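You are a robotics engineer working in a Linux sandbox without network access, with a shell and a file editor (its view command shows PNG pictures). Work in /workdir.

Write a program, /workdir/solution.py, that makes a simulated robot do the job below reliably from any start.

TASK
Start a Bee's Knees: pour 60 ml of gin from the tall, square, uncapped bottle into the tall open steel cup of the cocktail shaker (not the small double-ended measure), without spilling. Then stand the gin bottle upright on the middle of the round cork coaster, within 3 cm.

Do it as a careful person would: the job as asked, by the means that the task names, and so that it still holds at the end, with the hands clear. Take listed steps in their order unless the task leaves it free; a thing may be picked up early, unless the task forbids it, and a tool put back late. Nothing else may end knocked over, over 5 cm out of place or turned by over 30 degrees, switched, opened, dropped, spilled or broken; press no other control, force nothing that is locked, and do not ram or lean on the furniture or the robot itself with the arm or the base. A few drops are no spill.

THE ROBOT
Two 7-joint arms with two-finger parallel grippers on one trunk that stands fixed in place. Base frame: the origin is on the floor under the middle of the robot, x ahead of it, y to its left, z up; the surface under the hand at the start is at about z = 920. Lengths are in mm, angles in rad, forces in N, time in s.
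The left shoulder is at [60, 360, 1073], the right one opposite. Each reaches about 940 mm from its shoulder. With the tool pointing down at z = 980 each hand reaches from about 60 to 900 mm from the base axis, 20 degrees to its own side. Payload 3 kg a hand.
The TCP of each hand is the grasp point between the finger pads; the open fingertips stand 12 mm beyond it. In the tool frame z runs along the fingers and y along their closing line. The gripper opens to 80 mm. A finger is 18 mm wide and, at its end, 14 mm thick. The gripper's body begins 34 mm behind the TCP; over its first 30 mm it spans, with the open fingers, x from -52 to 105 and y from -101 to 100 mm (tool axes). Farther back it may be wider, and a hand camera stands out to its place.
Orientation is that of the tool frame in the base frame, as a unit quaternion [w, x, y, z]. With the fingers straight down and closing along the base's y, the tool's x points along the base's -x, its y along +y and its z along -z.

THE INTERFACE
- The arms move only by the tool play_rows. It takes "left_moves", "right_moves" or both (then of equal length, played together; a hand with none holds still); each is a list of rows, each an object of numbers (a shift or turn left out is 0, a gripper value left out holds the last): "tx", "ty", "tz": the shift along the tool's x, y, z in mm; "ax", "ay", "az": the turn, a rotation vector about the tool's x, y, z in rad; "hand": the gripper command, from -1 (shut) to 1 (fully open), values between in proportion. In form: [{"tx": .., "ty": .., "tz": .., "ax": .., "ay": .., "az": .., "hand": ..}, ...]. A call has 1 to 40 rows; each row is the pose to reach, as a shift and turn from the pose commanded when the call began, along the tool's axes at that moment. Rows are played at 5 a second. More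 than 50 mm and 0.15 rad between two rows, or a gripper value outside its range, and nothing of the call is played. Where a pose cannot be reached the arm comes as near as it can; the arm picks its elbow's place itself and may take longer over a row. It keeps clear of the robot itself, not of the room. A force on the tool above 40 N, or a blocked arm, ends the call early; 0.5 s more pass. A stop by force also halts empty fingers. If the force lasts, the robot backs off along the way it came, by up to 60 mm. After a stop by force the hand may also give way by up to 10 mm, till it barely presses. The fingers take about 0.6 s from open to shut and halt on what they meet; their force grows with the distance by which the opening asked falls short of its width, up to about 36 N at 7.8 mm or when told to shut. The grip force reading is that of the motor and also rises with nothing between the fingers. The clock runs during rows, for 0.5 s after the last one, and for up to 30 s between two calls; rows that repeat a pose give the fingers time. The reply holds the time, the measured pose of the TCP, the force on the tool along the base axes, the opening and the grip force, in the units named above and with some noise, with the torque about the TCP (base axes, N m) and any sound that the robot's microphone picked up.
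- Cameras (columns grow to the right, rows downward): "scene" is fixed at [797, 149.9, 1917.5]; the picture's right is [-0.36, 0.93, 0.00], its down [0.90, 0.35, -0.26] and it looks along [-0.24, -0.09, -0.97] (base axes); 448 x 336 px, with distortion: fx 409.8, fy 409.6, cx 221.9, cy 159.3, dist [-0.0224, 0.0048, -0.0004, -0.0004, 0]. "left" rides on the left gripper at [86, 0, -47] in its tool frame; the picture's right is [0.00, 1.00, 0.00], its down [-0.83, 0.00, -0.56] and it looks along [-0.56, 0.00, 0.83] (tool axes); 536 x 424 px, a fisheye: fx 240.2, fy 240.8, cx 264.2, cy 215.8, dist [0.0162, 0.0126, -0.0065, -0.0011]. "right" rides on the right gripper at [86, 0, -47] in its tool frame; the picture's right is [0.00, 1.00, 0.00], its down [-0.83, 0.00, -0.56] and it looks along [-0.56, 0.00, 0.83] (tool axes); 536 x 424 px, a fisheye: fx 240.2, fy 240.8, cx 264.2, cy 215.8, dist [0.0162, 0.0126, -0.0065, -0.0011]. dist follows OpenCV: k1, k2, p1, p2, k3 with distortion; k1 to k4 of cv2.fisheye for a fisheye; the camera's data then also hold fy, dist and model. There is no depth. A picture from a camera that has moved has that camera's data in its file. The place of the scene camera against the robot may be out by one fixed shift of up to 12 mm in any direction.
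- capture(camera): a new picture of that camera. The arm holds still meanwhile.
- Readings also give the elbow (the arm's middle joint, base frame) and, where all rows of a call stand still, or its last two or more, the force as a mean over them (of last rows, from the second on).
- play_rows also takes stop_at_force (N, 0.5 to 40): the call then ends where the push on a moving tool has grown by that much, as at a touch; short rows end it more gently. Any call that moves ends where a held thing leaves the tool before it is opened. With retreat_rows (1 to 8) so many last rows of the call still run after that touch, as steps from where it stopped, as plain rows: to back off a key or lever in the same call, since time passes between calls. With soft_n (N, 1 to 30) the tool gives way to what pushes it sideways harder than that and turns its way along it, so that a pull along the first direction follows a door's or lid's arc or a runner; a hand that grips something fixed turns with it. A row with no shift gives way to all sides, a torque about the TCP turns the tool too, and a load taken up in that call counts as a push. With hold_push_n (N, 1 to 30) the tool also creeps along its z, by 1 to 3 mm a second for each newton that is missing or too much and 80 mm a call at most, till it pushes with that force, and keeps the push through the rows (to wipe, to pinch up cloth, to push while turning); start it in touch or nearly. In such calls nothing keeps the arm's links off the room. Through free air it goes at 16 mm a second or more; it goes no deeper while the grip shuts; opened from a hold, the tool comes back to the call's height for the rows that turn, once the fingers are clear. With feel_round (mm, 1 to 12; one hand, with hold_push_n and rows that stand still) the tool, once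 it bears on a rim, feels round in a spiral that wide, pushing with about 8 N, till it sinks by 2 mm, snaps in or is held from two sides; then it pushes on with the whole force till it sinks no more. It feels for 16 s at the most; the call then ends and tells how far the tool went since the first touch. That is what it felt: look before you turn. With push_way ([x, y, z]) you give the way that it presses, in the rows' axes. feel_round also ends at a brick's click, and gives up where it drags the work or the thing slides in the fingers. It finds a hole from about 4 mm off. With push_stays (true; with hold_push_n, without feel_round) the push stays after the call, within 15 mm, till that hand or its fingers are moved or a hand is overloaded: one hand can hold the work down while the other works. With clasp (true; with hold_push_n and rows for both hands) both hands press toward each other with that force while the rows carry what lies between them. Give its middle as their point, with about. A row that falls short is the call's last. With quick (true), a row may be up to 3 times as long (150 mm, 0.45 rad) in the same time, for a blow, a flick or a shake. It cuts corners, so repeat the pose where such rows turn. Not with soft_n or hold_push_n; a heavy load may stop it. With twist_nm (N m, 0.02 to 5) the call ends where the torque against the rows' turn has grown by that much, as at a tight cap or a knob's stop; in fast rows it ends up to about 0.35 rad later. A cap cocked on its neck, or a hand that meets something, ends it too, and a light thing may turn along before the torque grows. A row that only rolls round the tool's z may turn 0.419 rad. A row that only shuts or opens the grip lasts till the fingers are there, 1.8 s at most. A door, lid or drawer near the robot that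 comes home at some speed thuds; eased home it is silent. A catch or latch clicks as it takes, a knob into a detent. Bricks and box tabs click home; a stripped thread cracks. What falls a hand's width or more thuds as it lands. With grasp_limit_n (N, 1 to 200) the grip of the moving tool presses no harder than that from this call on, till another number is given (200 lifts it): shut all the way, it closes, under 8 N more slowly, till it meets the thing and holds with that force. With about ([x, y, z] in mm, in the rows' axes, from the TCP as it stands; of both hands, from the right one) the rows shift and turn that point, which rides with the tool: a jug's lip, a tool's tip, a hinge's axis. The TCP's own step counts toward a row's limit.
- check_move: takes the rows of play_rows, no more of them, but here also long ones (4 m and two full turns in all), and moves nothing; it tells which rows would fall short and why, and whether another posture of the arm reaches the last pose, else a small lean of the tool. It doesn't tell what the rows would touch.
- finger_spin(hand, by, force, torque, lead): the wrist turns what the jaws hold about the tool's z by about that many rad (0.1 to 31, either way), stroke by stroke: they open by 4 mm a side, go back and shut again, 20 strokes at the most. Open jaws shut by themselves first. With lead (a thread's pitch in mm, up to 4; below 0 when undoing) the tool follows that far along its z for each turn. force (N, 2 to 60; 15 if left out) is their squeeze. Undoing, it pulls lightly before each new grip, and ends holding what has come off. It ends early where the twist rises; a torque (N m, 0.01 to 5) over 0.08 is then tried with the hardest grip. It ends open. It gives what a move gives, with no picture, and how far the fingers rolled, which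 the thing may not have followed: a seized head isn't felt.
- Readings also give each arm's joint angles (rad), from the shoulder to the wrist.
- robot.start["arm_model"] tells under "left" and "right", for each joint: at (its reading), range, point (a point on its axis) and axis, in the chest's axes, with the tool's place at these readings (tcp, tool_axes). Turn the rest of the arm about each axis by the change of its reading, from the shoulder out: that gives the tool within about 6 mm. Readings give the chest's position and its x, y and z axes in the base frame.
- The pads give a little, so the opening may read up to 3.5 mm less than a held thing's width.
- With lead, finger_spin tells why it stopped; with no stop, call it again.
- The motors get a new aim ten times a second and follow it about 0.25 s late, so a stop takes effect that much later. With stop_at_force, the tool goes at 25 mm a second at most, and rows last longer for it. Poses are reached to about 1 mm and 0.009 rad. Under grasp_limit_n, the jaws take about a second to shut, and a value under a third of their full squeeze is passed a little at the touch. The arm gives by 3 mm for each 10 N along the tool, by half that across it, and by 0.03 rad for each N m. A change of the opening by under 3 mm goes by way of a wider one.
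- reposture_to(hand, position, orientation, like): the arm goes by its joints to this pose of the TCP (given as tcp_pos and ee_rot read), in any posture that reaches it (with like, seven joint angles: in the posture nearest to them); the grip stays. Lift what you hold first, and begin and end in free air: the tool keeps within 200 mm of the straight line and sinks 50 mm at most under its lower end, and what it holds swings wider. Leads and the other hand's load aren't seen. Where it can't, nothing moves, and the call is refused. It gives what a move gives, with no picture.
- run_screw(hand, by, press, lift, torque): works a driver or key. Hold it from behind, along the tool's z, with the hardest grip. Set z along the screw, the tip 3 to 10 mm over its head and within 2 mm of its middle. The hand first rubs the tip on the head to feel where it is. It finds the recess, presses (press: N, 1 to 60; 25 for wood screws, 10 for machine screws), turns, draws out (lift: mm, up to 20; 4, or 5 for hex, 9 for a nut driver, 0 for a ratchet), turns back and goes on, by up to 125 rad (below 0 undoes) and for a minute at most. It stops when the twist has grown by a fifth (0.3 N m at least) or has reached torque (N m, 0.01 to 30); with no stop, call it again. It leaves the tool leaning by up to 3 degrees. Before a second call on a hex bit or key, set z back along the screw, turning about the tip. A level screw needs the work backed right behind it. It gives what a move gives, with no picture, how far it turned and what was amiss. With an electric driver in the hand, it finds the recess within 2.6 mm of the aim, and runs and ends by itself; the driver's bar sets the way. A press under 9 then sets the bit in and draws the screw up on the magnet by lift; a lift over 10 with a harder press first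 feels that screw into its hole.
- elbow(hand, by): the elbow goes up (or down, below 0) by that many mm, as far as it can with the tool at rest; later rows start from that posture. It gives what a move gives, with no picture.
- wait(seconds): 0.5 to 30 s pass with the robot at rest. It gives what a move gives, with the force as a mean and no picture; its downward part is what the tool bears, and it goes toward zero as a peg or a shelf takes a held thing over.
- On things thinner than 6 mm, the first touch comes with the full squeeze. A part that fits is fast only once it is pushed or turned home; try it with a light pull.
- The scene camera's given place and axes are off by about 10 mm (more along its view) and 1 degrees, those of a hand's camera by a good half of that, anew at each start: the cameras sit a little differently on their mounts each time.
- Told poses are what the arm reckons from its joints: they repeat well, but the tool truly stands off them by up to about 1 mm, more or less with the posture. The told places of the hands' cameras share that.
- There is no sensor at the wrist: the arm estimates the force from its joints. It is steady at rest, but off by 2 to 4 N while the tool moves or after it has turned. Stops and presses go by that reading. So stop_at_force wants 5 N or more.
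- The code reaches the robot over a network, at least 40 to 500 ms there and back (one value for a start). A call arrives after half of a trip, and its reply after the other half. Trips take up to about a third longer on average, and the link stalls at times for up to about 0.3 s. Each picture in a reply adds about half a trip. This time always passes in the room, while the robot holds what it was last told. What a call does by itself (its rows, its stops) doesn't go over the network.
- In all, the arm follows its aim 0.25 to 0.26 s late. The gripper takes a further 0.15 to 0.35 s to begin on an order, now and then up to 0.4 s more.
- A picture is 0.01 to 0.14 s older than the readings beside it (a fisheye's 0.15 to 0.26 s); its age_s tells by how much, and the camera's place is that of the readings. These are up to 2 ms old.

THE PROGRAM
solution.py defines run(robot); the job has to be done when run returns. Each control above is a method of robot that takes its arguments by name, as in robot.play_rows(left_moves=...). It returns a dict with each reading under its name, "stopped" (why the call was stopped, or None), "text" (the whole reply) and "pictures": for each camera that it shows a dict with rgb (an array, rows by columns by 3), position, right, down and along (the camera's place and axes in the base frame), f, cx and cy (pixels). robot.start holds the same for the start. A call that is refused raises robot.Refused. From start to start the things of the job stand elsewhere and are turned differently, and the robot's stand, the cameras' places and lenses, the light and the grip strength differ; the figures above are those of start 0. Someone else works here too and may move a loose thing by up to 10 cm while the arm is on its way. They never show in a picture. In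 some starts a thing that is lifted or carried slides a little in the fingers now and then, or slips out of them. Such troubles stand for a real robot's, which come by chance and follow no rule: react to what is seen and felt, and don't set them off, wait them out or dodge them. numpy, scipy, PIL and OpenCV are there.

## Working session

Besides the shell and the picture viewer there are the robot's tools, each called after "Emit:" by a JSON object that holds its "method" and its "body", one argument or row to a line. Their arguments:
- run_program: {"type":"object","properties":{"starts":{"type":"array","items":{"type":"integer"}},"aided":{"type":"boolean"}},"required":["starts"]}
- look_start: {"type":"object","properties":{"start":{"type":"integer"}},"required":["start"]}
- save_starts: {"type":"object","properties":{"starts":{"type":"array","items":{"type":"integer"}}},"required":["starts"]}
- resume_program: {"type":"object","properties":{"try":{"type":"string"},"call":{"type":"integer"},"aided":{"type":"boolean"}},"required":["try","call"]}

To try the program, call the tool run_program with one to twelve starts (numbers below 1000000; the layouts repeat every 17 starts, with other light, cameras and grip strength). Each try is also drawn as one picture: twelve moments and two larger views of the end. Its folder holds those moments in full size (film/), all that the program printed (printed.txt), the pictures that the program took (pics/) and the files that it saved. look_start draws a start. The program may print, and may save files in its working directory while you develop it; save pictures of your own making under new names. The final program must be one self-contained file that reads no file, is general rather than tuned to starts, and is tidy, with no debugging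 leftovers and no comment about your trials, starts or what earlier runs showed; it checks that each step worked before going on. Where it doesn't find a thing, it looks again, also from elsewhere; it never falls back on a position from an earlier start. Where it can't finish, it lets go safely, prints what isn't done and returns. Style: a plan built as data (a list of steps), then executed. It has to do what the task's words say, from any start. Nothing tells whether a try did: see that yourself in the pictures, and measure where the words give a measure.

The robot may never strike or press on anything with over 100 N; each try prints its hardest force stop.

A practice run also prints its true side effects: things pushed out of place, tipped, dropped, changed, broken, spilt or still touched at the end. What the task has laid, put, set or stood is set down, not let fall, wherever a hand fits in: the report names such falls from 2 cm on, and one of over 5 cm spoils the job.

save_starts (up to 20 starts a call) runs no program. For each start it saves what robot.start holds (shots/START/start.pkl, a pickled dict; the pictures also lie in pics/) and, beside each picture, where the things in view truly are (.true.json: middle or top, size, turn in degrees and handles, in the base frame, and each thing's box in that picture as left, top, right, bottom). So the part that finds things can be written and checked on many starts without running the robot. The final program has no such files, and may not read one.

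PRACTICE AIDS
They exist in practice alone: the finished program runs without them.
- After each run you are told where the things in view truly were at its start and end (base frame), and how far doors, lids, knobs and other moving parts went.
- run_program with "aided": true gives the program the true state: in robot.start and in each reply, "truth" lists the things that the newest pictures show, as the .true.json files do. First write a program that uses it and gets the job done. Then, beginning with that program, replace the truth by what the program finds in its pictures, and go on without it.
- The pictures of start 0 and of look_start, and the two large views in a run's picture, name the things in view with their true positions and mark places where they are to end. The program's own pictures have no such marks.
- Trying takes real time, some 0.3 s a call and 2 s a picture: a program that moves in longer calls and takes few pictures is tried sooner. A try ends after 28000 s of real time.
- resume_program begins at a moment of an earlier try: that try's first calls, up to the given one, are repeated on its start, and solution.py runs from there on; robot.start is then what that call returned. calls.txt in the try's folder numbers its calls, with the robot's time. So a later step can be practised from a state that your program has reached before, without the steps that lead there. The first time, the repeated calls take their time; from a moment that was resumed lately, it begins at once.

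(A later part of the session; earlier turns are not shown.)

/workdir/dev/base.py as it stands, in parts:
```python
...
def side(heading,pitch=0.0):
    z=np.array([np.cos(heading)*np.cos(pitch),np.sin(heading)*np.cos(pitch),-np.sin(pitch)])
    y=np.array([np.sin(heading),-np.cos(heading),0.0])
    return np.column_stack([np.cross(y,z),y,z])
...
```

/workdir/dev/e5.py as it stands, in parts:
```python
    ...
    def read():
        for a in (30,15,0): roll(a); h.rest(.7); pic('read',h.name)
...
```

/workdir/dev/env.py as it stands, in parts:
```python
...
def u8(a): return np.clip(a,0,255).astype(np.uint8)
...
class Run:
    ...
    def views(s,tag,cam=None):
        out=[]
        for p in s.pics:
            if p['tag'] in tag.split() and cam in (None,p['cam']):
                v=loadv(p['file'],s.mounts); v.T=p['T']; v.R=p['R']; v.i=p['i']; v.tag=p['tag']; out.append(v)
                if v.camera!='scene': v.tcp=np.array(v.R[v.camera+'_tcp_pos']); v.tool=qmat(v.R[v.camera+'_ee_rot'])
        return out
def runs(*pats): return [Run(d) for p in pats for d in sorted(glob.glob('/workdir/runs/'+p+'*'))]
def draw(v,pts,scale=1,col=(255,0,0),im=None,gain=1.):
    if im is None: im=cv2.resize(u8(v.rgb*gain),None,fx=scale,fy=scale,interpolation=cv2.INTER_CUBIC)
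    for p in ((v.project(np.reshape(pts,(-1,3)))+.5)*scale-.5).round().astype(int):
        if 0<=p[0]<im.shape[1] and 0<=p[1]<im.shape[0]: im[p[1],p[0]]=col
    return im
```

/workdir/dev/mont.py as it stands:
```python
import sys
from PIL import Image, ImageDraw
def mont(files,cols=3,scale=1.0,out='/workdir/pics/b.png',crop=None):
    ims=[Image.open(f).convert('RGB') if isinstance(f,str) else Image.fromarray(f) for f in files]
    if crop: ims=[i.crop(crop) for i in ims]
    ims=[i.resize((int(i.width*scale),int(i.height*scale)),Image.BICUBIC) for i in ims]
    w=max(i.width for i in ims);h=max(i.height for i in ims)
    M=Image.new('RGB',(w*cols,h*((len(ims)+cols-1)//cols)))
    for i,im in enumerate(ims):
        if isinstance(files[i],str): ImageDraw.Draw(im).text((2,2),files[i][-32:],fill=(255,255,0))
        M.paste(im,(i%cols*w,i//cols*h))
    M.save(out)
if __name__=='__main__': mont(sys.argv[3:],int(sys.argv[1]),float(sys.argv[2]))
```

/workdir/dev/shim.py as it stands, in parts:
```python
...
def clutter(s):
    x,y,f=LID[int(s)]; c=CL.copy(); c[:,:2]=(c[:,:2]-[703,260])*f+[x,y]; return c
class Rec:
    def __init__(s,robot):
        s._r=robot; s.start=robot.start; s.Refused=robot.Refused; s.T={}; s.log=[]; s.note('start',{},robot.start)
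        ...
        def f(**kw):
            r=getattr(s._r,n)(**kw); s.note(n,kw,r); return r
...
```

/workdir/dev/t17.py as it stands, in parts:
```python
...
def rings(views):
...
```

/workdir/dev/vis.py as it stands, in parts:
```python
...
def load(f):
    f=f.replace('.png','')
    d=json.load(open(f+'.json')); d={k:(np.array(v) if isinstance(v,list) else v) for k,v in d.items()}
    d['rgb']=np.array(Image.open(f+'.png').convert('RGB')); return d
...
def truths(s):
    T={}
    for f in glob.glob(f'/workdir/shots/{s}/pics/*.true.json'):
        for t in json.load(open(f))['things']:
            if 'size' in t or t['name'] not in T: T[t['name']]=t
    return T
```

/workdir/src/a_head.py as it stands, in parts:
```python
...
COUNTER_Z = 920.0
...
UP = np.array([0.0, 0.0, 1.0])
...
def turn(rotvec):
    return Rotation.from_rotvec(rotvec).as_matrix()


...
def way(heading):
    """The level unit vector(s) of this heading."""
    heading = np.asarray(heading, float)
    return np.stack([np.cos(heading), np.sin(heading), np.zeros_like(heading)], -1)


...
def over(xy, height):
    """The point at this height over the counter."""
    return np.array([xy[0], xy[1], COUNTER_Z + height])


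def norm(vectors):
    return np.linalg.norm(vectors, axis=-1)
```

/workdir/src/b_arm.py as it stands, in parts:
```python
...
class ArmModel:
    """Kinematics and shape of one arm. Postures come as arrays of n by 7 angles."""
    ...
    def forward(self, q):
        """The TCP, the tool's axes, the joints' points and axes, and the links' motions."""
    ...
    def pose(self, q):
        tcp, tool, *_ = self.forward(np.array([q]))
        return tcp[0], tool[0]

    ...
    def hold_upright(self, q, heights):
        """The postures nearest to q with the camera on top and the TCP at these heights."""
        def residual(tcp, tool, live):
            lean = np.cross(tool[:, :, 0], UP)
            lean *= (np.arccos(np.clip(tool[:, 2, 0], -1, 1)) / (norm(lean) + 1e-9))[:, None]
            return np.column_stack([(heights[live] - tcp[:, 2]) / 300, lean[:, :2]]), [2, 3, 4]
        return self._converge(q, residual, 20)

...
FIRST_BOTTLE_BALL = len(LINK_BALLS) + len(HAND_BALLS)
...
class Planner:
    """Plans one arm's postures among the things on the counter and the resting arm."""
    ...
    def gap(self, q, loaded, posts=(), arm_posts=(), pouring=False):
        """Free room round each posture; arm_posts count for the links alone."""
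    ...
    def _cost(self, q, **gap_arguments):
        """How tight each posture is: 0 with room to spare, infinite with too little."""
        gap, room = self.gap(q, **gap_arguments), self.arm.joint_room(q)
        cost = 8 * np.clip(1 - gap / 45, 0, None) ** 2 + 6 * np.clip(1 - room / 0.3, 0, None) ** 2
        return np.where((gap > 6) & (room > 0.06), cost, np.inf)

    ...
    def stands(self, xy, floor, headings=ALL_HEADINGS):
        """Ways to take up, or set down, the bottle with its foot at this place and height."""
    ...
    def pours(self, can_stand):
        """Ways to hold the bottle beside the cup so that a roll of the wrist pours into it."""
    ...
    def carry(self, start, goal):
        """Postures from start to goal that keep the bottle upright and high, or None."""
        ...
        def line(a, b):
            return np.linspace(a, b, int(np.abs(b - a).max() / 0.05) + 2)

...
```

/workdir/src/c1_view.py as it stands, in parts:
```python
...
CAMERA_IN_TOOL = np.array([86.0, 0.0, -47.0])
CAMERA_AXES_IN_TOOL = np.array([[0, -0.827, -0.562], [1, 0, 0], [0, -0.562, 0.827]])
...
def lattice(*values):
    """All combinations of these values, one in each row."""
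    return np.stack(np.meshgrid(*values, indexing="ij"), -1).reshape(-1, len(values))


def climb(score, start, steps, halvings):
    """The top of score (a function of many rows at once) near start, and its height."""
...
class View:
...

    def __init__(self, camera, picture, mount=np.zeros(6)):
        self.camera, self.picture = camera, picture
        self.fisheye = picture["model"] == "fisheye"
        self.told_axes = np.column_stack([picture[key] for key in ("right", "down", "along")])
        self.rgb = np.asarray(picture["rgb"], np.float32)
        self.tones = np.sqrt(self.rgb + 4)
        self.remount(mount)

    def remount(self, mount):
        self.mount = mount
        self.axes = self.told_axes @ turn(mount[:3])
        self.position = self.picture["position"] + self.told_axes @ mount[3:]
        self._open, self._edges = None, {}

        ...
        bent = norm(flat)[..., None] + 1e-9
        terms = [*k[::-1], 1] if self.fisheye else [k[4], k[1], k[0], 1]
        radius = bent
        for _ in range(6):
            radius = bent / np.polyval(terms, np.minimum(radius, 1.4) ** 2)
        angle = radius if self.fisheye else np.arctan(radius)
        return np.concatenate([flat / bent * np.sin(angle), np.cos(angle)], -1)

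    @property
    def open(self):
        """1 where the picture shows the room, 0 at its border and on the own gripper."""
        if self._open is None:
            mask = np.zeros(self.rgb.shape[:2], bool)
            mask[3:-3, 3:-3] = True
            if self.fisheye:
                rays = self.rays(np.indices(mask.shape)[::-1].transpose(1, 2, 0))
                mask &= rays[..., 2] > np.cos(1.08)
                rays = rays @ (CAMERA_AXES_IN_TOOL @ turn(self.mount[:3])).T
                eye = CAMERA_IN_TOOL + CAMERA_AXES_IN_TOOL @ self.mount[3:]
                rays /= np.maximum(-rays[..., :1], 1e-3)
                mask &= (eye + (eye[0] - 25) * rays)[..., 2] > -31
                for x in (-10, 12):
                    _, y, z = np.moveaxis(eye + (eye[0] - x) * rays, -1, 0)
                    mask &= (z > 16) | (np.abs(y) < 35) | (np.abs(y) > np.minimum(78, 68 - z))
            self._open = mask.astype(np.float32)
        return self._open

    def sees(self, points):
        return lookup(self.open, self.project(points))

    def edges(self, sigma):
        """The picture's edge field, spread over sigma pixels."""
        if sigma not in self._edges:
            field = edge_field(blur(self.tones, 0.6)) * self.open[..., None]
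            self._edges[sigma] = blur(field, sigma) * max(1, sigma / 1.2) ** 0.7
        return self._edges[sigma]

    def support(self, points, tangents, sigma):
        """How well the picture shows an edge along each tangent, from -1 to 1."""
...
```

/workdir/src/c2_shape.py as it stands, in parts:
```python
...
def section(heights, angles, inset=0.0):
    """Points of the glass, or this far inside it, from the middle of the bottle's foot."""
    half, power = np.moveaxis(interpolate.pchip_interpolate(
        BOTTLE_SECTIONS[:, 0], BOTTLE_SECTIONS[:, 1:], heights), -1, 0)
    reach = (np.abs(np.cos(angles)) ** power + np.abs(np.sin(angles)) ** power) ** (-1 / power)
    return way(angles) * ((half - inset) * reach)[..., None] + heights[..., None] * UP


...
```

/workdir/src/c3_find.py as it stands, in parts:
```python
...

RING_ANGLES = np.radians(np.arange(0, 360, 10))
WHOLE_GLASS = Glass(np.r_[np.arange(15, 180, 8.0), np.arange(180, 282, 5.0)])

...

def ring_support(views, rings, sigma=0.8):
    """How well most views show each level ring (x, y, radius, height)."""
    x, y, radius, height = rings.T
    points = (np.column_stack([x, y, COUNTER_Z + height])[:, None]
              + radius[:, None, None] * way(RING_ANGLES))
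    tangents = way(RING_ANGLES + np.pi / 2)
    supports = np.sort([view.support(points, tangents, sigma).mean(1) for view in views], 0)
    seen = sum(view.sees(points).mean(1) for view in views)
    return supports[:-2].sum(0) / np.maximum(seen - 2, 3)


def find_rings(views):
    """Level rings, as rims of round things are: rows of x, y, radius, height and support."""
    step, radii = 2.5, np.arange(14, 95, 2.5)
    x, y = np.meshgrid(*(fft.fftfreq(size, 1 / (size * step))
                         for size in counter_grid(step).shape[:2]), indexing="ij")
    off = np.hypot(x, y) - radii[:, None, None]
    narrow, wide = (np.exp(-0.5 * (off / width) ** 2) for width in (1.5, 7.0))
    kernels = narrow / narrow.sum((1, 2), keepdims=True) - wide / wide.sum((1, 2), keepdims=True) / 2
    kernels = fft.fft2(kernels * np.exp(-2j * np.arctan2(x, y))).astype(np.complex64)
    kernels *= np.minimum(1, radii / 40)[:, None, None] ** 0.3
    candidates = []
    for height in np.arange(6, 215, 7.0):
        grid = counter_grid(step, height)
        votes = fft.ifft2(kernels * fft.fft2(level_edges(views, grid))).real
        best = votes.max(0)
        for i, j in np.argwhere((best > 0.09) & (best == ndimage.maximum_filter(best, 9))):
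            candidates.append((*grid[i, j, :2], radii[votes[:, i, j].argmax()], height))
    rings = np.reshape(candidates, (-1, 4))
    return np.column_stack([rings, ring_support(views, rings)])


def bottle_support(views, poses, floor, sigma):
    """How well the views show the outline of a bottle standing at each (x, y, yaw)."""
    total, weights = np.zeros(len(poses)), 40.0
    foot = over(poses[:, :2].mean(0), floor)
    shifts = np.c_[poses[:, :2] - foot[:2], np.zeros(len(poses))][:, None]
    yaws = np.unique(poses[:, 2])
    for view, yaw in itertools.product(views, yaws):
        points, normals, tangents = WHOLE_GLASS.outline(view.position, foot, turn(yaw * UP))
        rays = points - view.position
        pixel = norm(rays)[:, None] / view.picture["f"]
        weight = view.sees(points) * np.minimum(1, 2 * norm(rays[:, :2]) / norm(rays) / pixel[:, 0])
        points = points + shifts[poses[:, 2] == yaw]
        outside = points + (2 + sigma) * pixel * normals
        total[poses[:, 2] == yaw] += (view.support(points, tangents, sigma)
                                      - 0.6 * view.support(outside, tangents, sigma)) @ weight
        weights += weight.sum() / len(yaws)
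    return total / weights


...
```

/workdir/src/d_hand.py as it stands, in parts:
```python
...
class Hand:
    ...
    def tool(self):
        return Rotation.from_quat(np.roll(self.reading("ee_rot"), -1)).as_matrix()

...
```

```bash
cd /workdir/dev; cat > t25.py <<'E'
from env import *
exec(open('shim.py').read())
S=pickle.load(open('../shots/0/start.pkl','rb'))
M=[ArmModel(S['arm_model'][n],np.array(S['chest position'])) for n in ('left','right')]
PARK=np.array([-0.43,-0.23,-0.21,1.17,0.24,2.18,-1.46])
s=int(sys.argv[1]); a,o=M if sys.argv[2]=='l' else M[::-1]
T=vis.truths(s); b=T['gin bottle']; cup=T['cocktail shaker']['centre']; co=T['coaster']['centre']; cl=clutter(b['centre'][0])
print(cl, a.low,a.high)
P=Planner(a,o,PARK,cl,cup)
for name,L in dict(take=P.stands(b['centre'],0,np.radians(b['yaw'])+np.arange(4)*np.pi/2),anyy=P.stands(b['centre'],0),pour=P.pours(lambda p:True),co=P.stands(co,6)).items():
    print(name); seen=set()
    for k in range(len(L)):
        key=(round(np.degrees(L.heading[k])),L.roll[k],L.at[k][4]>0)
        if key in seen: continue
        seen.add(key)
        if len(seen)<14: print('  ',key[:2],round(L.cost[k],1),L.at[k],L.lifted[k])
E
python t25.py 12 r; python t25.py 10 l | grep -A8 pour
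```

```text
[[ 506. -206.   45. 1038.]
 [ 435. -305.   45. 1038.]
 [ 565.  285.   26. 1037.]
 [ 703.  260.   44.  993.]
 [ 690.  450.   80. 1005.]
 [ 570. -470.   70.  980.]
 [ 900.  730.   35. 1120.]
 [ 705. -795.   35. 1120.]
 [ 720.  650.   45. 1070.]] [-2.862 -1.728 -2.862  0.47  -2.862 -0.576 -3.648] [2.862 1.728 2.862 3.037 2.862 3.124 2.077]
take
   (-27, np.float64(-0.0)) 0.0 [-0.105  0.155  1.179  2.425 -1.683  1.665 -0.665] [-0.057 -0.492  0.92   2.312 -1.343  1.141 -1.134]
anyy
   (-36, np.float64(-0.0)) 0.0 [ 0.058  0.283  1.058  2.31  -1.605  1.859 -0.675] [-0.053 -0.33   0.998  2.204 -1.332  1.431 -1.134]
   (-12, np.float64(-0.0)) 0.0 [ 0.233 -0.094  0.744  2.577 -1.853  1.296 -0.583] [ 0.265 -0.512  0.559  2.438 -1.613  0.926 -1.053]
   (-24, np.float64(-0.0)) 0.0 [-1.027 -0.073  2.056  2.456 -1.629  1.446 -0.643] [-1.086  0.499  2.291  2.35  -1.859  1.83  -1.153]
   (-72, np.float64(-0.0)) 0.0 [ 1.39   0.529 -0.431  1.803 -0.942  1.957 -0.801] [ 1.469  0.251 -0.479  1.719 -1.182  2.165 -1.119]
   (-60, np.float64(-0.0)) 0.0 [ 0.405  0.49   0.743  1.954 -1.361  2.18  -0.653] [ 0.341  0.176  0.798  1.847 -1.416  2.172 -1.084]
   (-48, np.float64(-0.0)) 0.0 [-1.064 -0.51   2.034  2.177 -1.051  1.447 -0.821] [-0.601  0.119  1.743  2.03  -1.491  1.989 -1.091]
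   (-84, np.float64(-0.0)) 0.0 [ 1.394  0.672 -0.523  1.616 -0.782  2.077 -0.854] [ 1.523  0.302 -0.596  1.671 -1.066  2.295 -1.099]
   (0, np.float64(0.0)) 0.1 [-0.463 -0.614  1.315  2.613 -2.001  0.713 -0.26 ] [-0.282 -0.836  0.806  2.454 -1.743  0.28  -0.801]
   (12, np.float64(0.0)) 2.4 [ 0.134 -0.278  0.673  2.704 -2.414  0.945 -0.276] [ 0.098 -0.633  0.491  2.457 -2.229  0.361 -0.586]
pour
   (36, np.float64(-1.0)) 0.0 [-0.092  0.566  0.339  1.55   2.325  0.599  0.525] [-0.102  0.34   0.379  1.536  2.112  0.434  0.853]
   (48, np.float64(-1.0)) 0.0 [ 0.682  0.811 -0.763  1.43   2.415  1.068  1.068] [ 0.929  0.373 -0.899  1.683  2.145  0.923  1.145]
   (-84, np.float64(-1.0)) 0.3 [-1.597 -1.326  1.782  1.23  -0.274  1.822 -1.457] [-1.15  -1.069  1.476  1.795 -0.507  1.645 -1.545]
   (60, np.float64(-1.0)) 0.9 [-0.448  1.226  1.236  1.154  0.759  0.457  1.234] [-0.932  0.903  1.611  1.758  1.     0.251  1.226]
   (-12, np.float64(1.0)) 1.5 [ 1.014  0.964 -0.529  1.032 -1.446  0.803 -1.116] [ 1.317  0.267 -0.684  1.728 -1.724  0.858 -1.085]
   (24, np.float64(-1.0)) 2.2 [0.019 0.43  0.202 1.716 2.744 0.586 0.251] [0.009 0.322 0.264 1.499 2.525 0.275 0.515]
   (-12, np.float64(-1.0)) 2.5 [ 1.301  0.286 -1.005  2.108 -2.331  0.735 -0.386] [ 1.397 -0.046 -1.067  1.997 -2.178  0.675 -0.891]
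   (-36, np.float64(-1.0)) 2.8 [-0.695  1.042  1.551  2.238 -2.536  2.063 -1.192] [-0.784  0.965  1.821  2.117 -2.447  1.996 -1.437]
   (60, np.float64(1.0)) 3.1 [-0.69   0.735  1.416  2.013  2.415  0.424 -0.08 ] [-0.78   0.678  1.693  1.808  2.352  0.11   0.112]
   (-24, np.float64(-1.0)) 4.7 [ 2.383 -0.438 -1.813  2.227 -2.277  1.395 -0.872] [ 1.876 -0.305 -1.295  2.091 -2.072  1.184 -1.121]
   (0, np.float64(-1.0)) 5.0 [ 0.311  0.221 -0.049  2.021 -2.731  0.711 -0.308] [ 0.301  0.078 -0.078  1.825 -2.532  0.397 -0.566]
co
   (60, np.float64(0.0)) 2.1 [-0.317  1.301  1.155  0.968  0.768  0.52   1.222] [-0.907  0.867  1.587  1.742  1.078  0.261  1.179]
   (48, np.float64(0.0)) 2.7 [0.033 0.949 0.329 1.047 1.888 0.618 0.868] [-0.103  0.296  0.403  1.622  1.96   0.599  0.975]
pour
   (-36, np.float64(-1.0)) 1.1 [-0.264  0.822  0.799  1.304  2.315  0.327  0.228] [-0.415  0.537  0.969  1.408  2.216  0.166  0.48 ]
   (-12, np.float64(-1.0)) 1.2 [ 0.233  1.055  0.134  0.68  -2.656  0.191 -0.594] [ 0.218  0.417  0.089  1.342 -2.695  0.21  -0.474]
   (12, np.float64(1.0)) 2.8 [-0.071  0.747  0.034  1.196 -2.721  0.409 -0.413] [-0.053  0.401 -0.028  1.373 -2.564  0.24  -0.553]
   (24, np.float64(1.0)) 3.0 [-2.517 -0.846  2.229  1.354 -2.16   0.324 -0.296] [-2.362 -0.563  2.057  1.457 -2.044  0.184 -0.592]
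co
   (-84, np.float64(-0.0)) 0.0 [ 0.649  0.912 -0.208  1.124  2.01   1.084  1.058] [ 0.76   0.22  -0.239  1.736  1.88   1.009  1.119]
   (-96, np.float64(-0.0)) 0.0 [0.178 1.181 0.728 0.851 1.066 0.977 1.242] [-0.421  0.333  1.065  1.78   1.51   0.989  1.136]
   (-72, np.float64(-0.0)) 0.2 [0.242 0.898 0.559 1.21  1.803 0.595 0.776] [0.058 0.323 0.657 1.634 1.88  0.587 0.975]
```

```bash
cd /workdir/dev; cat > t26.py <<'E'
from env import *
exec(open('shim.py').read())
S=pickle.load(open('../shots/0/start.pkl','rb'))
M=[ArmModel(S['arm_model'][n],np.array(S['chest position'])) for n in ('left','right')]
PARK=np.array([-0.43,-0.23,-0.21,1.17,0.24,2.18,-1.46])
s=12; a,o=M[::-1]
T=vis.truths(s); b=T['gin bottle']; cup=T['cocktail shaker']['centre']; co=T['coaster']['centre']; cl=clutter(b['centre'][0])
P=Planner(a,o,PARK,cl,cup)
A=np.array([-0.057,-0.492,0.92,2.312,-1.343,1.141,-1.134]); B=np.array([-0.102,0.34,0.379,1.536,2.112,0.434,0.853])
t=time.time()
for rep in range(4):
    seeds=(A+B)/2+P.random.normal(0,.5,(200,7))
    v,good=a.hold_upright(np.clip(seeds,a.low,a.high),np.full(200,a.pose(A)[0][2]))
    c=np.where(good,P._cost(v,loaded=True)+norm(v-A)**2+norm(v-B)**2,np.inf)
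    for n,k in enumerate(np.argsort(c)[:20]):
        p1=P.carry(A,v[k]); p2=P.carry(v[k],B)
        if p1 is not None and p2 is not None: print(n,v[k],c[k],time.time()-t); break
path=np.vstack([p1,p2]); tcp,tool,*_=a.forward(path)
print(np.c_[path,tcp,np.degrees(np.arctan2(tool[:,1,2],tool[:,0,2])),P.gap(path,True)][::4])
count=60
path,good=a.hold_upright(np.linspace(A,B,count),np.full(count,a.pose(A)[0][2]));tcp,tool,*_=a.forward(path)
print(np.c_[good,path,tcp,np.degrees(np.arctan2(tool[:,1,2],tool[:,0,2])),P.gap(path,True)][::4])
E
python t26.py
```

```text
Traceback (most recent call last):
  File "/workdir/dev/t26.py", line 18, in <module>
    path=np.vstack([p1,p2]); tcp,tool,*_=a.forward(path)
ValueError: all the input array dimensions except for the concatenation axis must match exactly, but along dimension 1, the array at index 0 has size 1 and the array at index 1 has size 7
```

```bash
cd /workdir/dev; sed -i '/^path=np.vstack/,+1d' t26.py; python t26.py
```

```text
[[   1.      -0.057   -0.492    0.92     2.312   -1.343    1.141   -1.135  468.873  -57.748 1260.111  -26.977  100.738]
 [   1.      -0.06    -0.522    0.951    2.316   -1.288    1.173   -1.153  454.176  -55.689 1260.115  -28.557  103.713]
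 [   1.      -0.063   -0.543    0.969    2.32    -1.221    1.265   -1.173  442.468  -73.215 1260.111  -34.243   97.07 ]
 [   1.      -0.066   -0.549    0.986    2.317   -1.158    1.387   -1.188  429.794  -94.752 1260.117  -41.318   93.027]
 [   1.      -0.069   -0.525    0.986    2.306   -1.072    1.647   -1.184  407.355 -146.974 1260.112  -56.834   84.064]
 [   1.      -0.072   -0.444    0.955    2.267   -0.934    2.094   -1.105  351.28  -219.927 1260.113  -84.176   85.026]
 [   1.      -0.075   -0.264    0.806    2.131   -0.504    2.672   -0.652  258.734 -252.717 1260.111 -126.285   54.61 ]
 [   1.      -0.078   -0.087    0.618    1.972    0.215    2.807    0.153  248.343 -198.883 1260.112 -153.192 -130.492]
 [   1.      -0.081    0.086    0.531    1.886    1.009    2.447    0.936  311.674  -60.015 1260.113  172.854  113.027]
 [   1.      -0.084    0.176    0.554    1.829    1.404    1.723    1.159  464.341   63.437 1260.065  128.272  179.292]
 [   1.      -0.088    0.219    0.588    1.782    1.6      1.203    1.15   586.524   79.106 1260.114   98.007  132.061]
 [   1.      -0.091    0.25     0.579    1.73     1.736    0.899    1.095  668.285   43.157 1260.111   78.362   62.465]
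 [   1.      -0.094    0.278    0.555    1.677    1.86     0.691    1.019  725.069   -5.248 1260.112   63.558   48.111]
 [   1.      -0.097    0.299    0.505    1.628    1.962    0.568    0.951  767.135  -61.906 1260.111   52.44    48.111]
 [   1.      -0.1      0.323    0.44     1.575    2.053    0.48     0.889  801.915 -124.161 1260.113   42.744   54.302]]
```

```bash
cd /workdir; python - <<'E'
p='src/c1_view.py'; s=open(p).read()
s=s.replace('''    def __init__(self, camera, picture, mount=np.zeros(6)):
        self.camera, self.picture = camera, picture
''','''    def __init__(self, camera, picture, mount=np.zeros(6), in_the_way=()):
        self.camera, self.picture, self.in_the_way = camera, picture, in_the_way
''')
old=s[s.index('    @property\n    def open(self):'):s.index('    def sees(self, points):')]
new='''    @property
    def open(self):
        """1 where the picture shows the room, 0 at its border and on the robot."""
        if self._open is None:
            mask = np.zeros(self.rgb.shape[:2], bool)
            mask[3:-3, 3:-3] = True
            rays = self.rays(np.indices(mask.shape, np.float32)[::-1].transpose(1, 2, 0))
            for middle, radius in self.in_the_way:
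                toward = (middle - self.position) @ self.axes
                mask &= rays @ toward < np.sqrt(max(toward @ toward - radius ** 2, 0))
            if self.fisheye:
                mask &= rays[..., 2] > np.cos(1.08)
                rays = rays @ (CAMERA_AXES_IN_TOOL @ turn(self.mount[:3])).T
                eye = CAMERA_IN_TOOL + CAMERA_AXES_IN_TOOL @ self.mount[3:]
                rays /= np.maximum(-rays[..., :1], 1e-3)
                mask &= (eye + (eye[0] - 25) * rays)[..., 2] > -31
                for x in (-10, 12):
                    _, y, z = np.moveaxis(eye + (eye[0] - x) * rays, -1, 0)
                    mask &= (z > 16) | (np.abs(y) < 35) | (np.abs(y) > np.minimum(78, 68 - z))
            self._open = mask.astype(np.float32)
        return self._open

'''
s=s.replace(old,new); open(p,'w').write(s)

p='src/c3_find.py'; s=open(p).read()
old=s[s.index('def ring_support('):s.index('def find_rings(')]
new='''def consensus(supports, seen):
    """The mean support of what is in sight, without the views that give the most."""
    spare = len(supports) // 4
    return (np.sort(supports, 0)[:len(supports) - spare].sum(0)
            / np.maximum(np.sum(seen, 0) - spare, len(supports) / 3))


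def ring_support(views, rings):
    """How well the views show each level ring (x, y, radius, height)."""
    x, y, radius, height = rings.T
    points = (np.column_stack([x, y, COUNTER_Z + height])[:, None]
              + radius[:, None, None] * RING)
    return consensus([view.support(points, RING_TANGENTS, 0.8).mean(1) for view in views],
                     [view.sees(points).mean(1) for view in views])


'''
s=s.replace(old,new)
s=s.replace('''RING_ANGLES = np.radians(np.arange(0, 360, 10))
''','''RING = way(np.radians(np.arange(0, 360, 10)))
RING_TANGENTS = np.cross(UP, RING)
''')
s=s.replace('''def bottle_support(''','''@dataclass(frozen=True)
class Kind:
    """A round thing: its level rings, the plainest first, and its side, as (radius, height)."""
    name: str
    rings: tuple
    side: tuple = ()

    def lines(self, eye, places):
        """Points and tangents of the lines that it shows to an eye, at each of these places."""
        feet = np.c_[places, np.full(len(places), COUNTER_Z)][:, None]
        aside = np.cross(feet - eye, UP)
        aside /= norm(aside)[..., None]
        lines = [(feet + radius * RING + height * UP, RING_TANGENTS + 0 * feet)
                 for radius, height in self.rings]
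        for ends, sense in itertools.product(zip(self.side, self.side[1:]), (-1, 1)):
            profile = np.linspace(*ends, 20 // (len(self.side) - 1))[1:-1]
            points = feet + sense * profile[:, :1] * aside + profile[:, 1:] * UP
            lines.append((points, np.gradient(points, axis=1) / 8))
        return [np.concatenate(part, 1) for part in zip(*lines)]

    def support(self, views, places, sigma=0.8):
        lines = [self.lines(view.position, places) for view in views]
        return consensus([view.support(*line, sigma).mean(1) for view, line in zip(views, lines)],
                         [view.sees(line[0]).mean(1) for view, line in zip(views, lines)])

    def in_sight(self, views, place):
        """How many whole views of it at this place the pictures add up to."""
        return sum(view.sees(self.lines(view.position, [place])[0]).mean() for view in views)

    def fit(self, views, place):
        """The place near this one where the views show it best, and its support."""
        return climb(partial(self.support, views), place, (1, 1), 1)

    def candidates(self, views, rings):
        """Its fits at the rings that are like its plainest, the best first."""
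        alike = rings[(np.abs(rings[:, 2:4] - self.rings[0]) < [5, 12]).all(1)]
        return sorted((self.fit(views, ring[:2]) for ring in alike), key=lambda fit: -fit[1])

    def post(self, place):
        radius, height = np.max(self.rings, 0)
        return (place[0], place[1], radius + 1, COUNTER_Z + height + 2)


CUP = Kind("shaker's cup", ((41.5, 150), (30, 0)), ((42, 150), (30, 0)))
COASTER = Kind("coaster", ((50.5, 4),))
BARWARE = (Kind("glass", ((44, 112), (44, 94), (35, 2))),
           Kind("coupe", ((44, 118), (39, 92), (36, 2))),
           Kind("measure", ((25, 118), (22, 0)), ((25, 118), (9, 55), (22, 0))),
           Kind("shaker's lid", ((17, 72), (41, 26), (44, 6))))


def bottle_support(''')
open(p,'w').write(s)
E
cd dev; cat >> env.py <<'E'

_S=pickle.load(open('/workdir/shots/0/start.pkl','rb'))
MODELS={n:ArmModel(_S['arm_model'][n],np.array(_S['chest position'])) for n in ('left','right')}
def hide(v,holder):
    balls=[]
    for n,m in MODELS.items():
        c,r=m.balls(np.array([v.R[n+'_joint angles']]),n==holder)
        balls+=list(zip(c[0],r))[FIRST_BOTTLE_BALL if n==v.camera else 0:]
    v.in_the_way=balls; v.remount(v.mount); return v
E
cat > t27.py <<'E'
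from env import *
exec(open('shim.py').read())
rng=np.random.default_rng(0)
for r in runs('008','009'):
    s=r.name[-2:]
    for tag in ('back','carried','station','over'):
        V=r.views(tag)
        if len(V)<3: continue
        for v in V: hide(v,r.hand if tag!='back' else None)
        s+=' '+tag[:2]
        for K,n in ((CUP,'cocktail shaker'),(COASTER,'coaster')):
            p=np.array(V[-1].T[n]['centre'][:2]); q,su=K.fit(V,p)
            P=p+lattice(*[np.arange(-100,101,4.)]*2); P=P[norm(P-p)>10]
            s+=' %.0f/%.0f(%.1f)'%(100*su,100*K.support(V,P).max(),K.in_sight(V,p))
    print(s)
E
python t27.py
```

```text
35 ba 22/10(3.0) 44/30(1.2) ca 29/15(2.0) 45/22(1.6) st 30/14(2.2) 7/10(0.3) ov 27/15(2.0) 56/34(2.0)
34
36 ba 25/17(2.0) 57/30(3.0)
37 ba 25/17(2.0) 69/28(3.0)
38 ba 26/14(2.4) 71/23(2.0) ca 15/15(1.2) 71/23(2.0) st 26/12(1.1) 71/23(2.0)
39 ba 32/17(2.0) 42/41(1.0) ca 33/19(2.0) 44/50(1.3) st 33/16(2.3) 24/40(0.8) ov 32/18(2.1) 50/40(1.6)
40 ba 24/17(2.0) 68/45(3.0) ca 24/16(2.2) 65/46(2.0) st 25/17(2.1) 69/36(1.1)
41 ba 24/14(3.0) 44/22(3.0) ca 23/19(1.9) 69/40(1.8) st 24/13(2.1) 68/25(1.3)
42
43 ba 28/14(2.5) 54/29(1.8) ca 26/21(2.0) 68/41(2.0) st 26/14(2.0) 52/19(1.4) ov 28/17(2.3) 67/40(1.6)
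44
45 ba 21/18(3.0) 51/26(3.0)
46 ba 23/18(3.0) 42/23(3.0)
```

```bash
cd /workdir/dev; cat > t28.py <<'E'
from env import *
ims=[]
for r in runs('009_start38','009_start39','009_start41'):
    for tag in ('carried','station'):
        V=r.views(tag)
        for v in V:
            hide(v,r.hand); p=np.array(V[-1].T['cocktail shaker']['centre'][:2]); q,_=CUP.fit(V,p)
            L=CUP.lines(v.position,[q]); S=v.support(*L,.8)[0]; E=v.sees(L[0])[0]
            print(r.name,tag,v.camera,q-p,[('%.2f/%.2f'%(S[a:b].mean(),E[a:b].mean())) for a,b in ((0,36),(36,72),(72,90),(90,108))])
            im=u8(v.rgb*1.3*(0.5+0.5*v.open[...,None]))
            if tag=='station': ims.append(draw(v,np.vstack([L[0][0],COASTER.lines(v.position,[V[-1].T['coaster']['centre'][:2]])[0][0]]),im=im))
mont(ims,3)
E
python t28.py
```

```text
009_start38 carried left [ 1.  10.5] ['0.08/0.69', '0.21/1.00', '0.22/1.00', '0.17/1.00']
009_start38 carried right [ 1.  10.5] ['0.00/0.00', '0.00/0.00', '0.00/0.00', '0.00/0.00']
009_start38 carried scene [0. 9.] ['0.04/0.25', '-0.03/0.20', '0.00/0.00', '0.06/1.00']
009_start38 station left [-0.5 -3. ] ['0.02/0.15', '0.00/0.00', '0.00/0.00', '0.00/0.00']
009_start38 station right [-0.5 -3. ] ['0.29/0.64', '0.00/0.00', '0.09/0.28', '0.00/0.00']
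009_start38 station scene [-0.5 -3. ] ['0.32/1.00', '0.03/0.50', '0.17/0.87', '0.18/1.00']
009_start39 carried left [ 0.  -0.5] ['0.40/1.00', '0.14/1.00', '0.38/1.00', '0.51/1.00']
009_start39 carried right [0. 0.] ['0.00/0.00', '0.00/0.01', '0.00/0.00', '0.00/0.00']
009_start39 carried scene [0. 0.] ['0.42/1.00', '0.42/1.00', '0.04/1.00', '0.29/1.00']
009_start39 station left [1.5 0. ] ['0.36/1.00', '0.10/1.00', '0.24/1.00', '0.39/1.00']
009_start39 station right [1.5 0. ] ['0.39/0.64', '0.00/0.00', '0.00/0.00', '0.09/0.33']
009_start39 station scene [1.5 0. ] ['0.46/1.00', '0.40/1.00', '0.04/1.00', '0.30/1.00']
009_start41 carried left [1.5 2.5] ['0.14/1.00', '0.03/1.00', '0.40/1.00', '0.34/1.00']
009_start41 carried right [1.5 2.5] ['0.00/0.00', '0.00/0.00', '0.00/0.00', '0.00/0.00']
009_start41 carried scene [0. 1.] ['0.41/1.00', '0.07/0.81', '0.37/1.00', '0.21/1.00']
009_start41 station left [ 1.5 -1. ] ['0.09/1.00', '0.05/1.00', '0.40/1.00', '0.36/1.00']
009_start41 station right [ 1.5 -1. ] ['0.28/0.53', '0.00/0.00', '0.00/0.00', '0.04/0.28']
009_start41 station scene [ 1.  -0.5] ['0.41/1.00', '0.06/0.67', '0.29/1.00', '0.18/1.00']
```

View /workdir/pics/b.png

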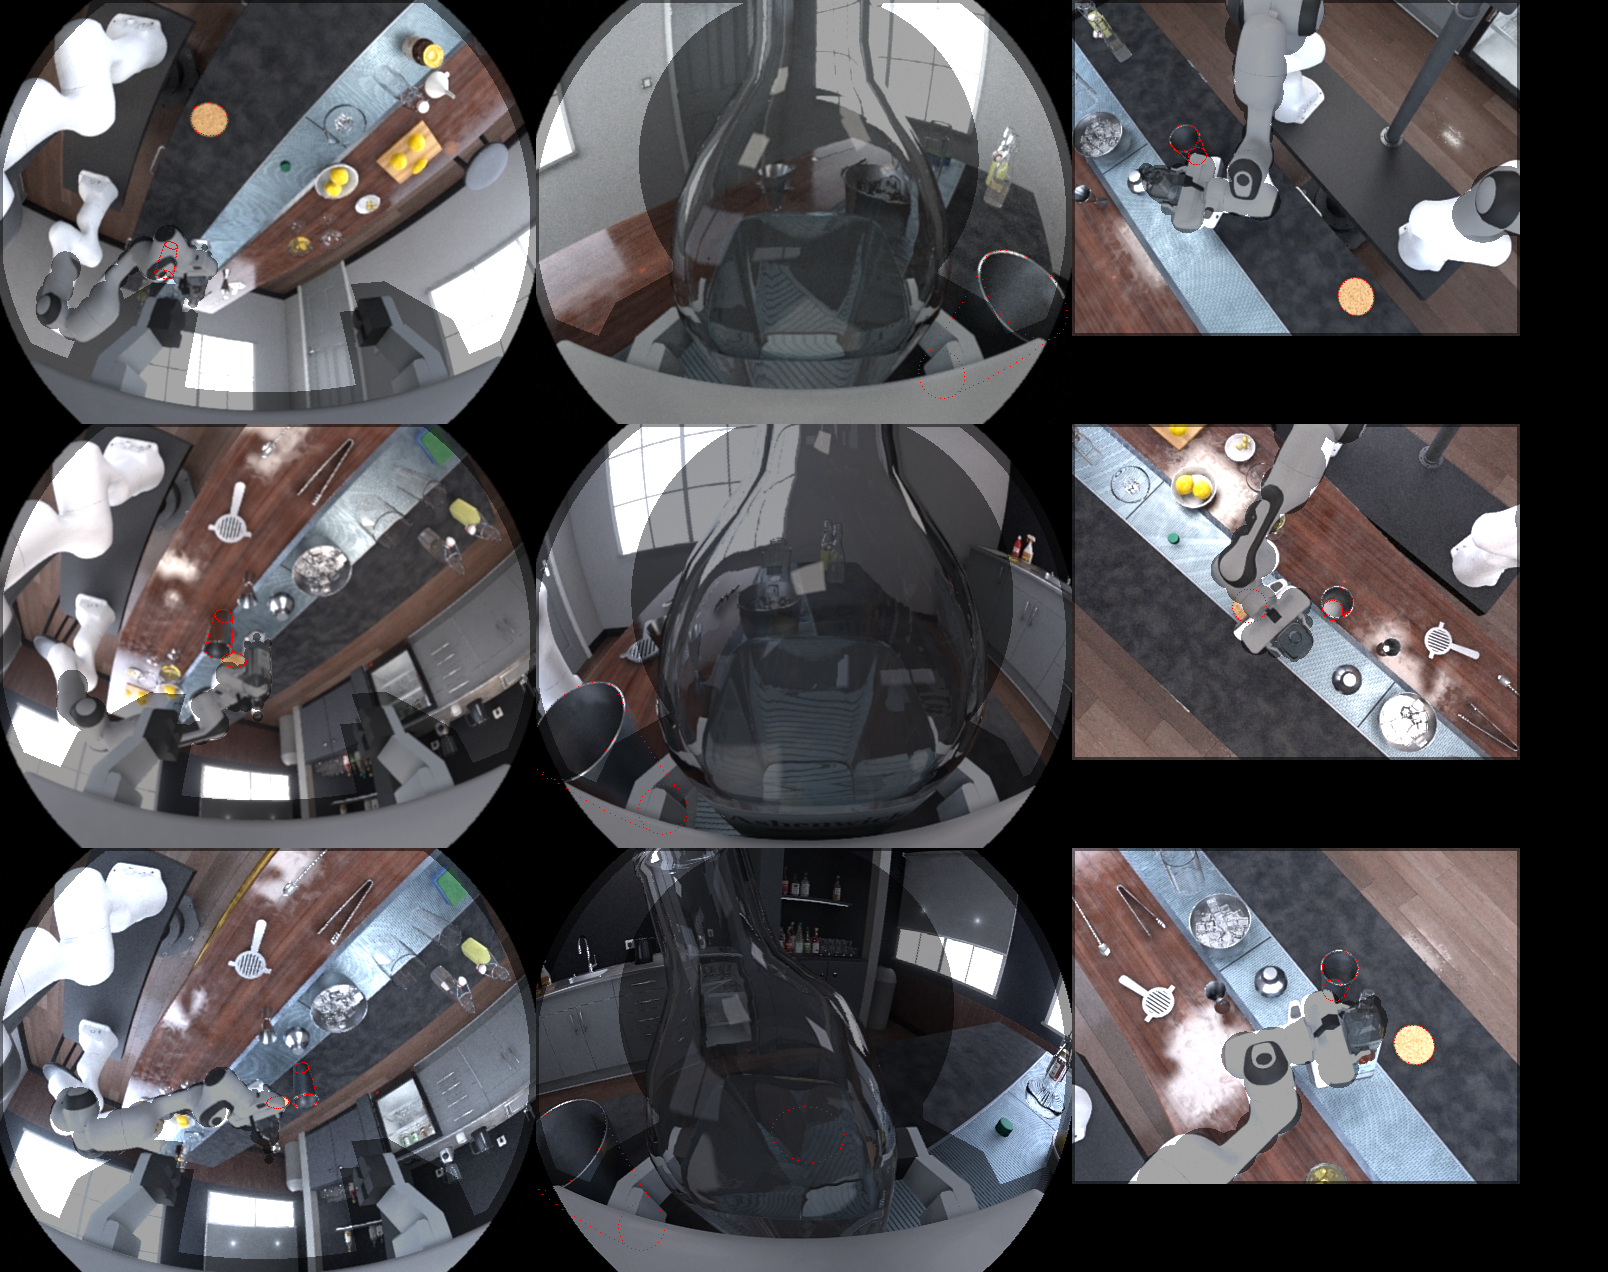

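```bash
cd /workdir/dev; cat > t29.py <<'E'
from env import *
A=np.radians(np.arange(0,360,4.)); H=np.arange(-2,200,1.)
import collections
acc=collections.defaultdict(list)
for r in runs('008','009'):
    for tag,cam in (('survey',None),('back',r.hand)):
        if tag=='back' and not r.hand: continue
        V=r.views(tag,cam); b=V[-1].T['gin bottle']; foot=over(b['centre'],0); R=turn(np.radians(b['yaw'])*UP)
        for inset in (0,3.3):
            ring=section(np.zeros(len(A)),A,inset)@R.T; tg=(np.roll(ring,-1,0)-np.roll(ring,1,0))/6; nrm=np.cross(tg,UP)
            P=foot+ring+H[:,None,None]*UP
            for near in (1,0):
                S=0;W=0
                for v in V:
                    w=v.sees(P)*((((v.position-P)*nrm).sum(-1)>0)==near); S=S+(v.support(P,tg,.8)*w).sum(1); W=W+w.sum(1)
                acc[tag,inset,near].append(S/np.maximum(W,10))
for k,a in acc.items():
    m=np.mean(a,0); pk=[i for i in range(1,len(H)-1) if m[i]>=m[max(0,i-3):i+4].max()]; pk=sorted(pk,key=lambda i:-m[i])[:6]
    print(k,'med %.2f'%np.median(m),[(int(H[i]),round(float(m[i]),2),round(float(np.min(a,0)[i]),2)) for i in pk])
ims=[]
for r in runs('008','009'):
    if r.hand: ims.append(u8(r.views('back',r.hand)[0].rgb*1.3)[:,130:400])
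mont(ims,6)
E
python t29.py
```

```text
('survey', 0, 1) med 0.16 [(11, 0.42, 0.24), (188, 0.32, 0.25), (151, 0.22, 0.14), (82, 0.2, 0.11)]
('survey', 0, 0) med 0.08 [(182, 0.22, 0.16), (141, 0.1, -0.01), (105, 0.09, -0.02), (89, 0.08, -0.01), (70, 0.07, -0.02), (11, 0.06, -0.01)]
('survey', 3.3, 1) med 0.14 [(5, 0.38, 0.2), (184, 0.31, 0.24), (146, 0.19, 0.11), (76, 0.18, 0.1), (36, 0.16, 0.04)]
('survey', 3.3, 0) med 0.05 [(185, 0.22, 0.17), (75, 0.06, -0.03), (91, 0.06, -0.02), (144, 0.06, -0.04), (106, 0.06, -0.03), (16, 0.04, -0.03)]
('back', 0, 1) med 0.08 [(14, 0.4, 0.13), (187, 0.31, 0.04), (42, 0.27, 0.02), (153, 0.26, -0.17), (84, 0.21, 0.06), (73, 0.15, 0.03)]
('back', 0, 0) med 0.07 [(63, 0.21, 0.07), (70, 0.21, 0.05), (184, 0.2, 0.12), (136, 0.16, 0.1), (45, 0.13, 0.06), (80, 0.13, 0.06)]
('back', 3.3, 1) med 0.05 [(4, 0.37, 0.09), (185, 0.35, 0.14), (33, 0.25, -0.02), (149, 0.24, -0.2), (78, 0.2, 0.04), (180, 0.15, -0.08)]
('back', 3.3, 0) med 0.04 [(184, 0.27, 0.24), (73, 0.18, 0.06), (67, 0.18, 0.06), (138, 0.15, 0.07), (83, 0.11, 0.04), (93, 0.1, 0.03)]
```

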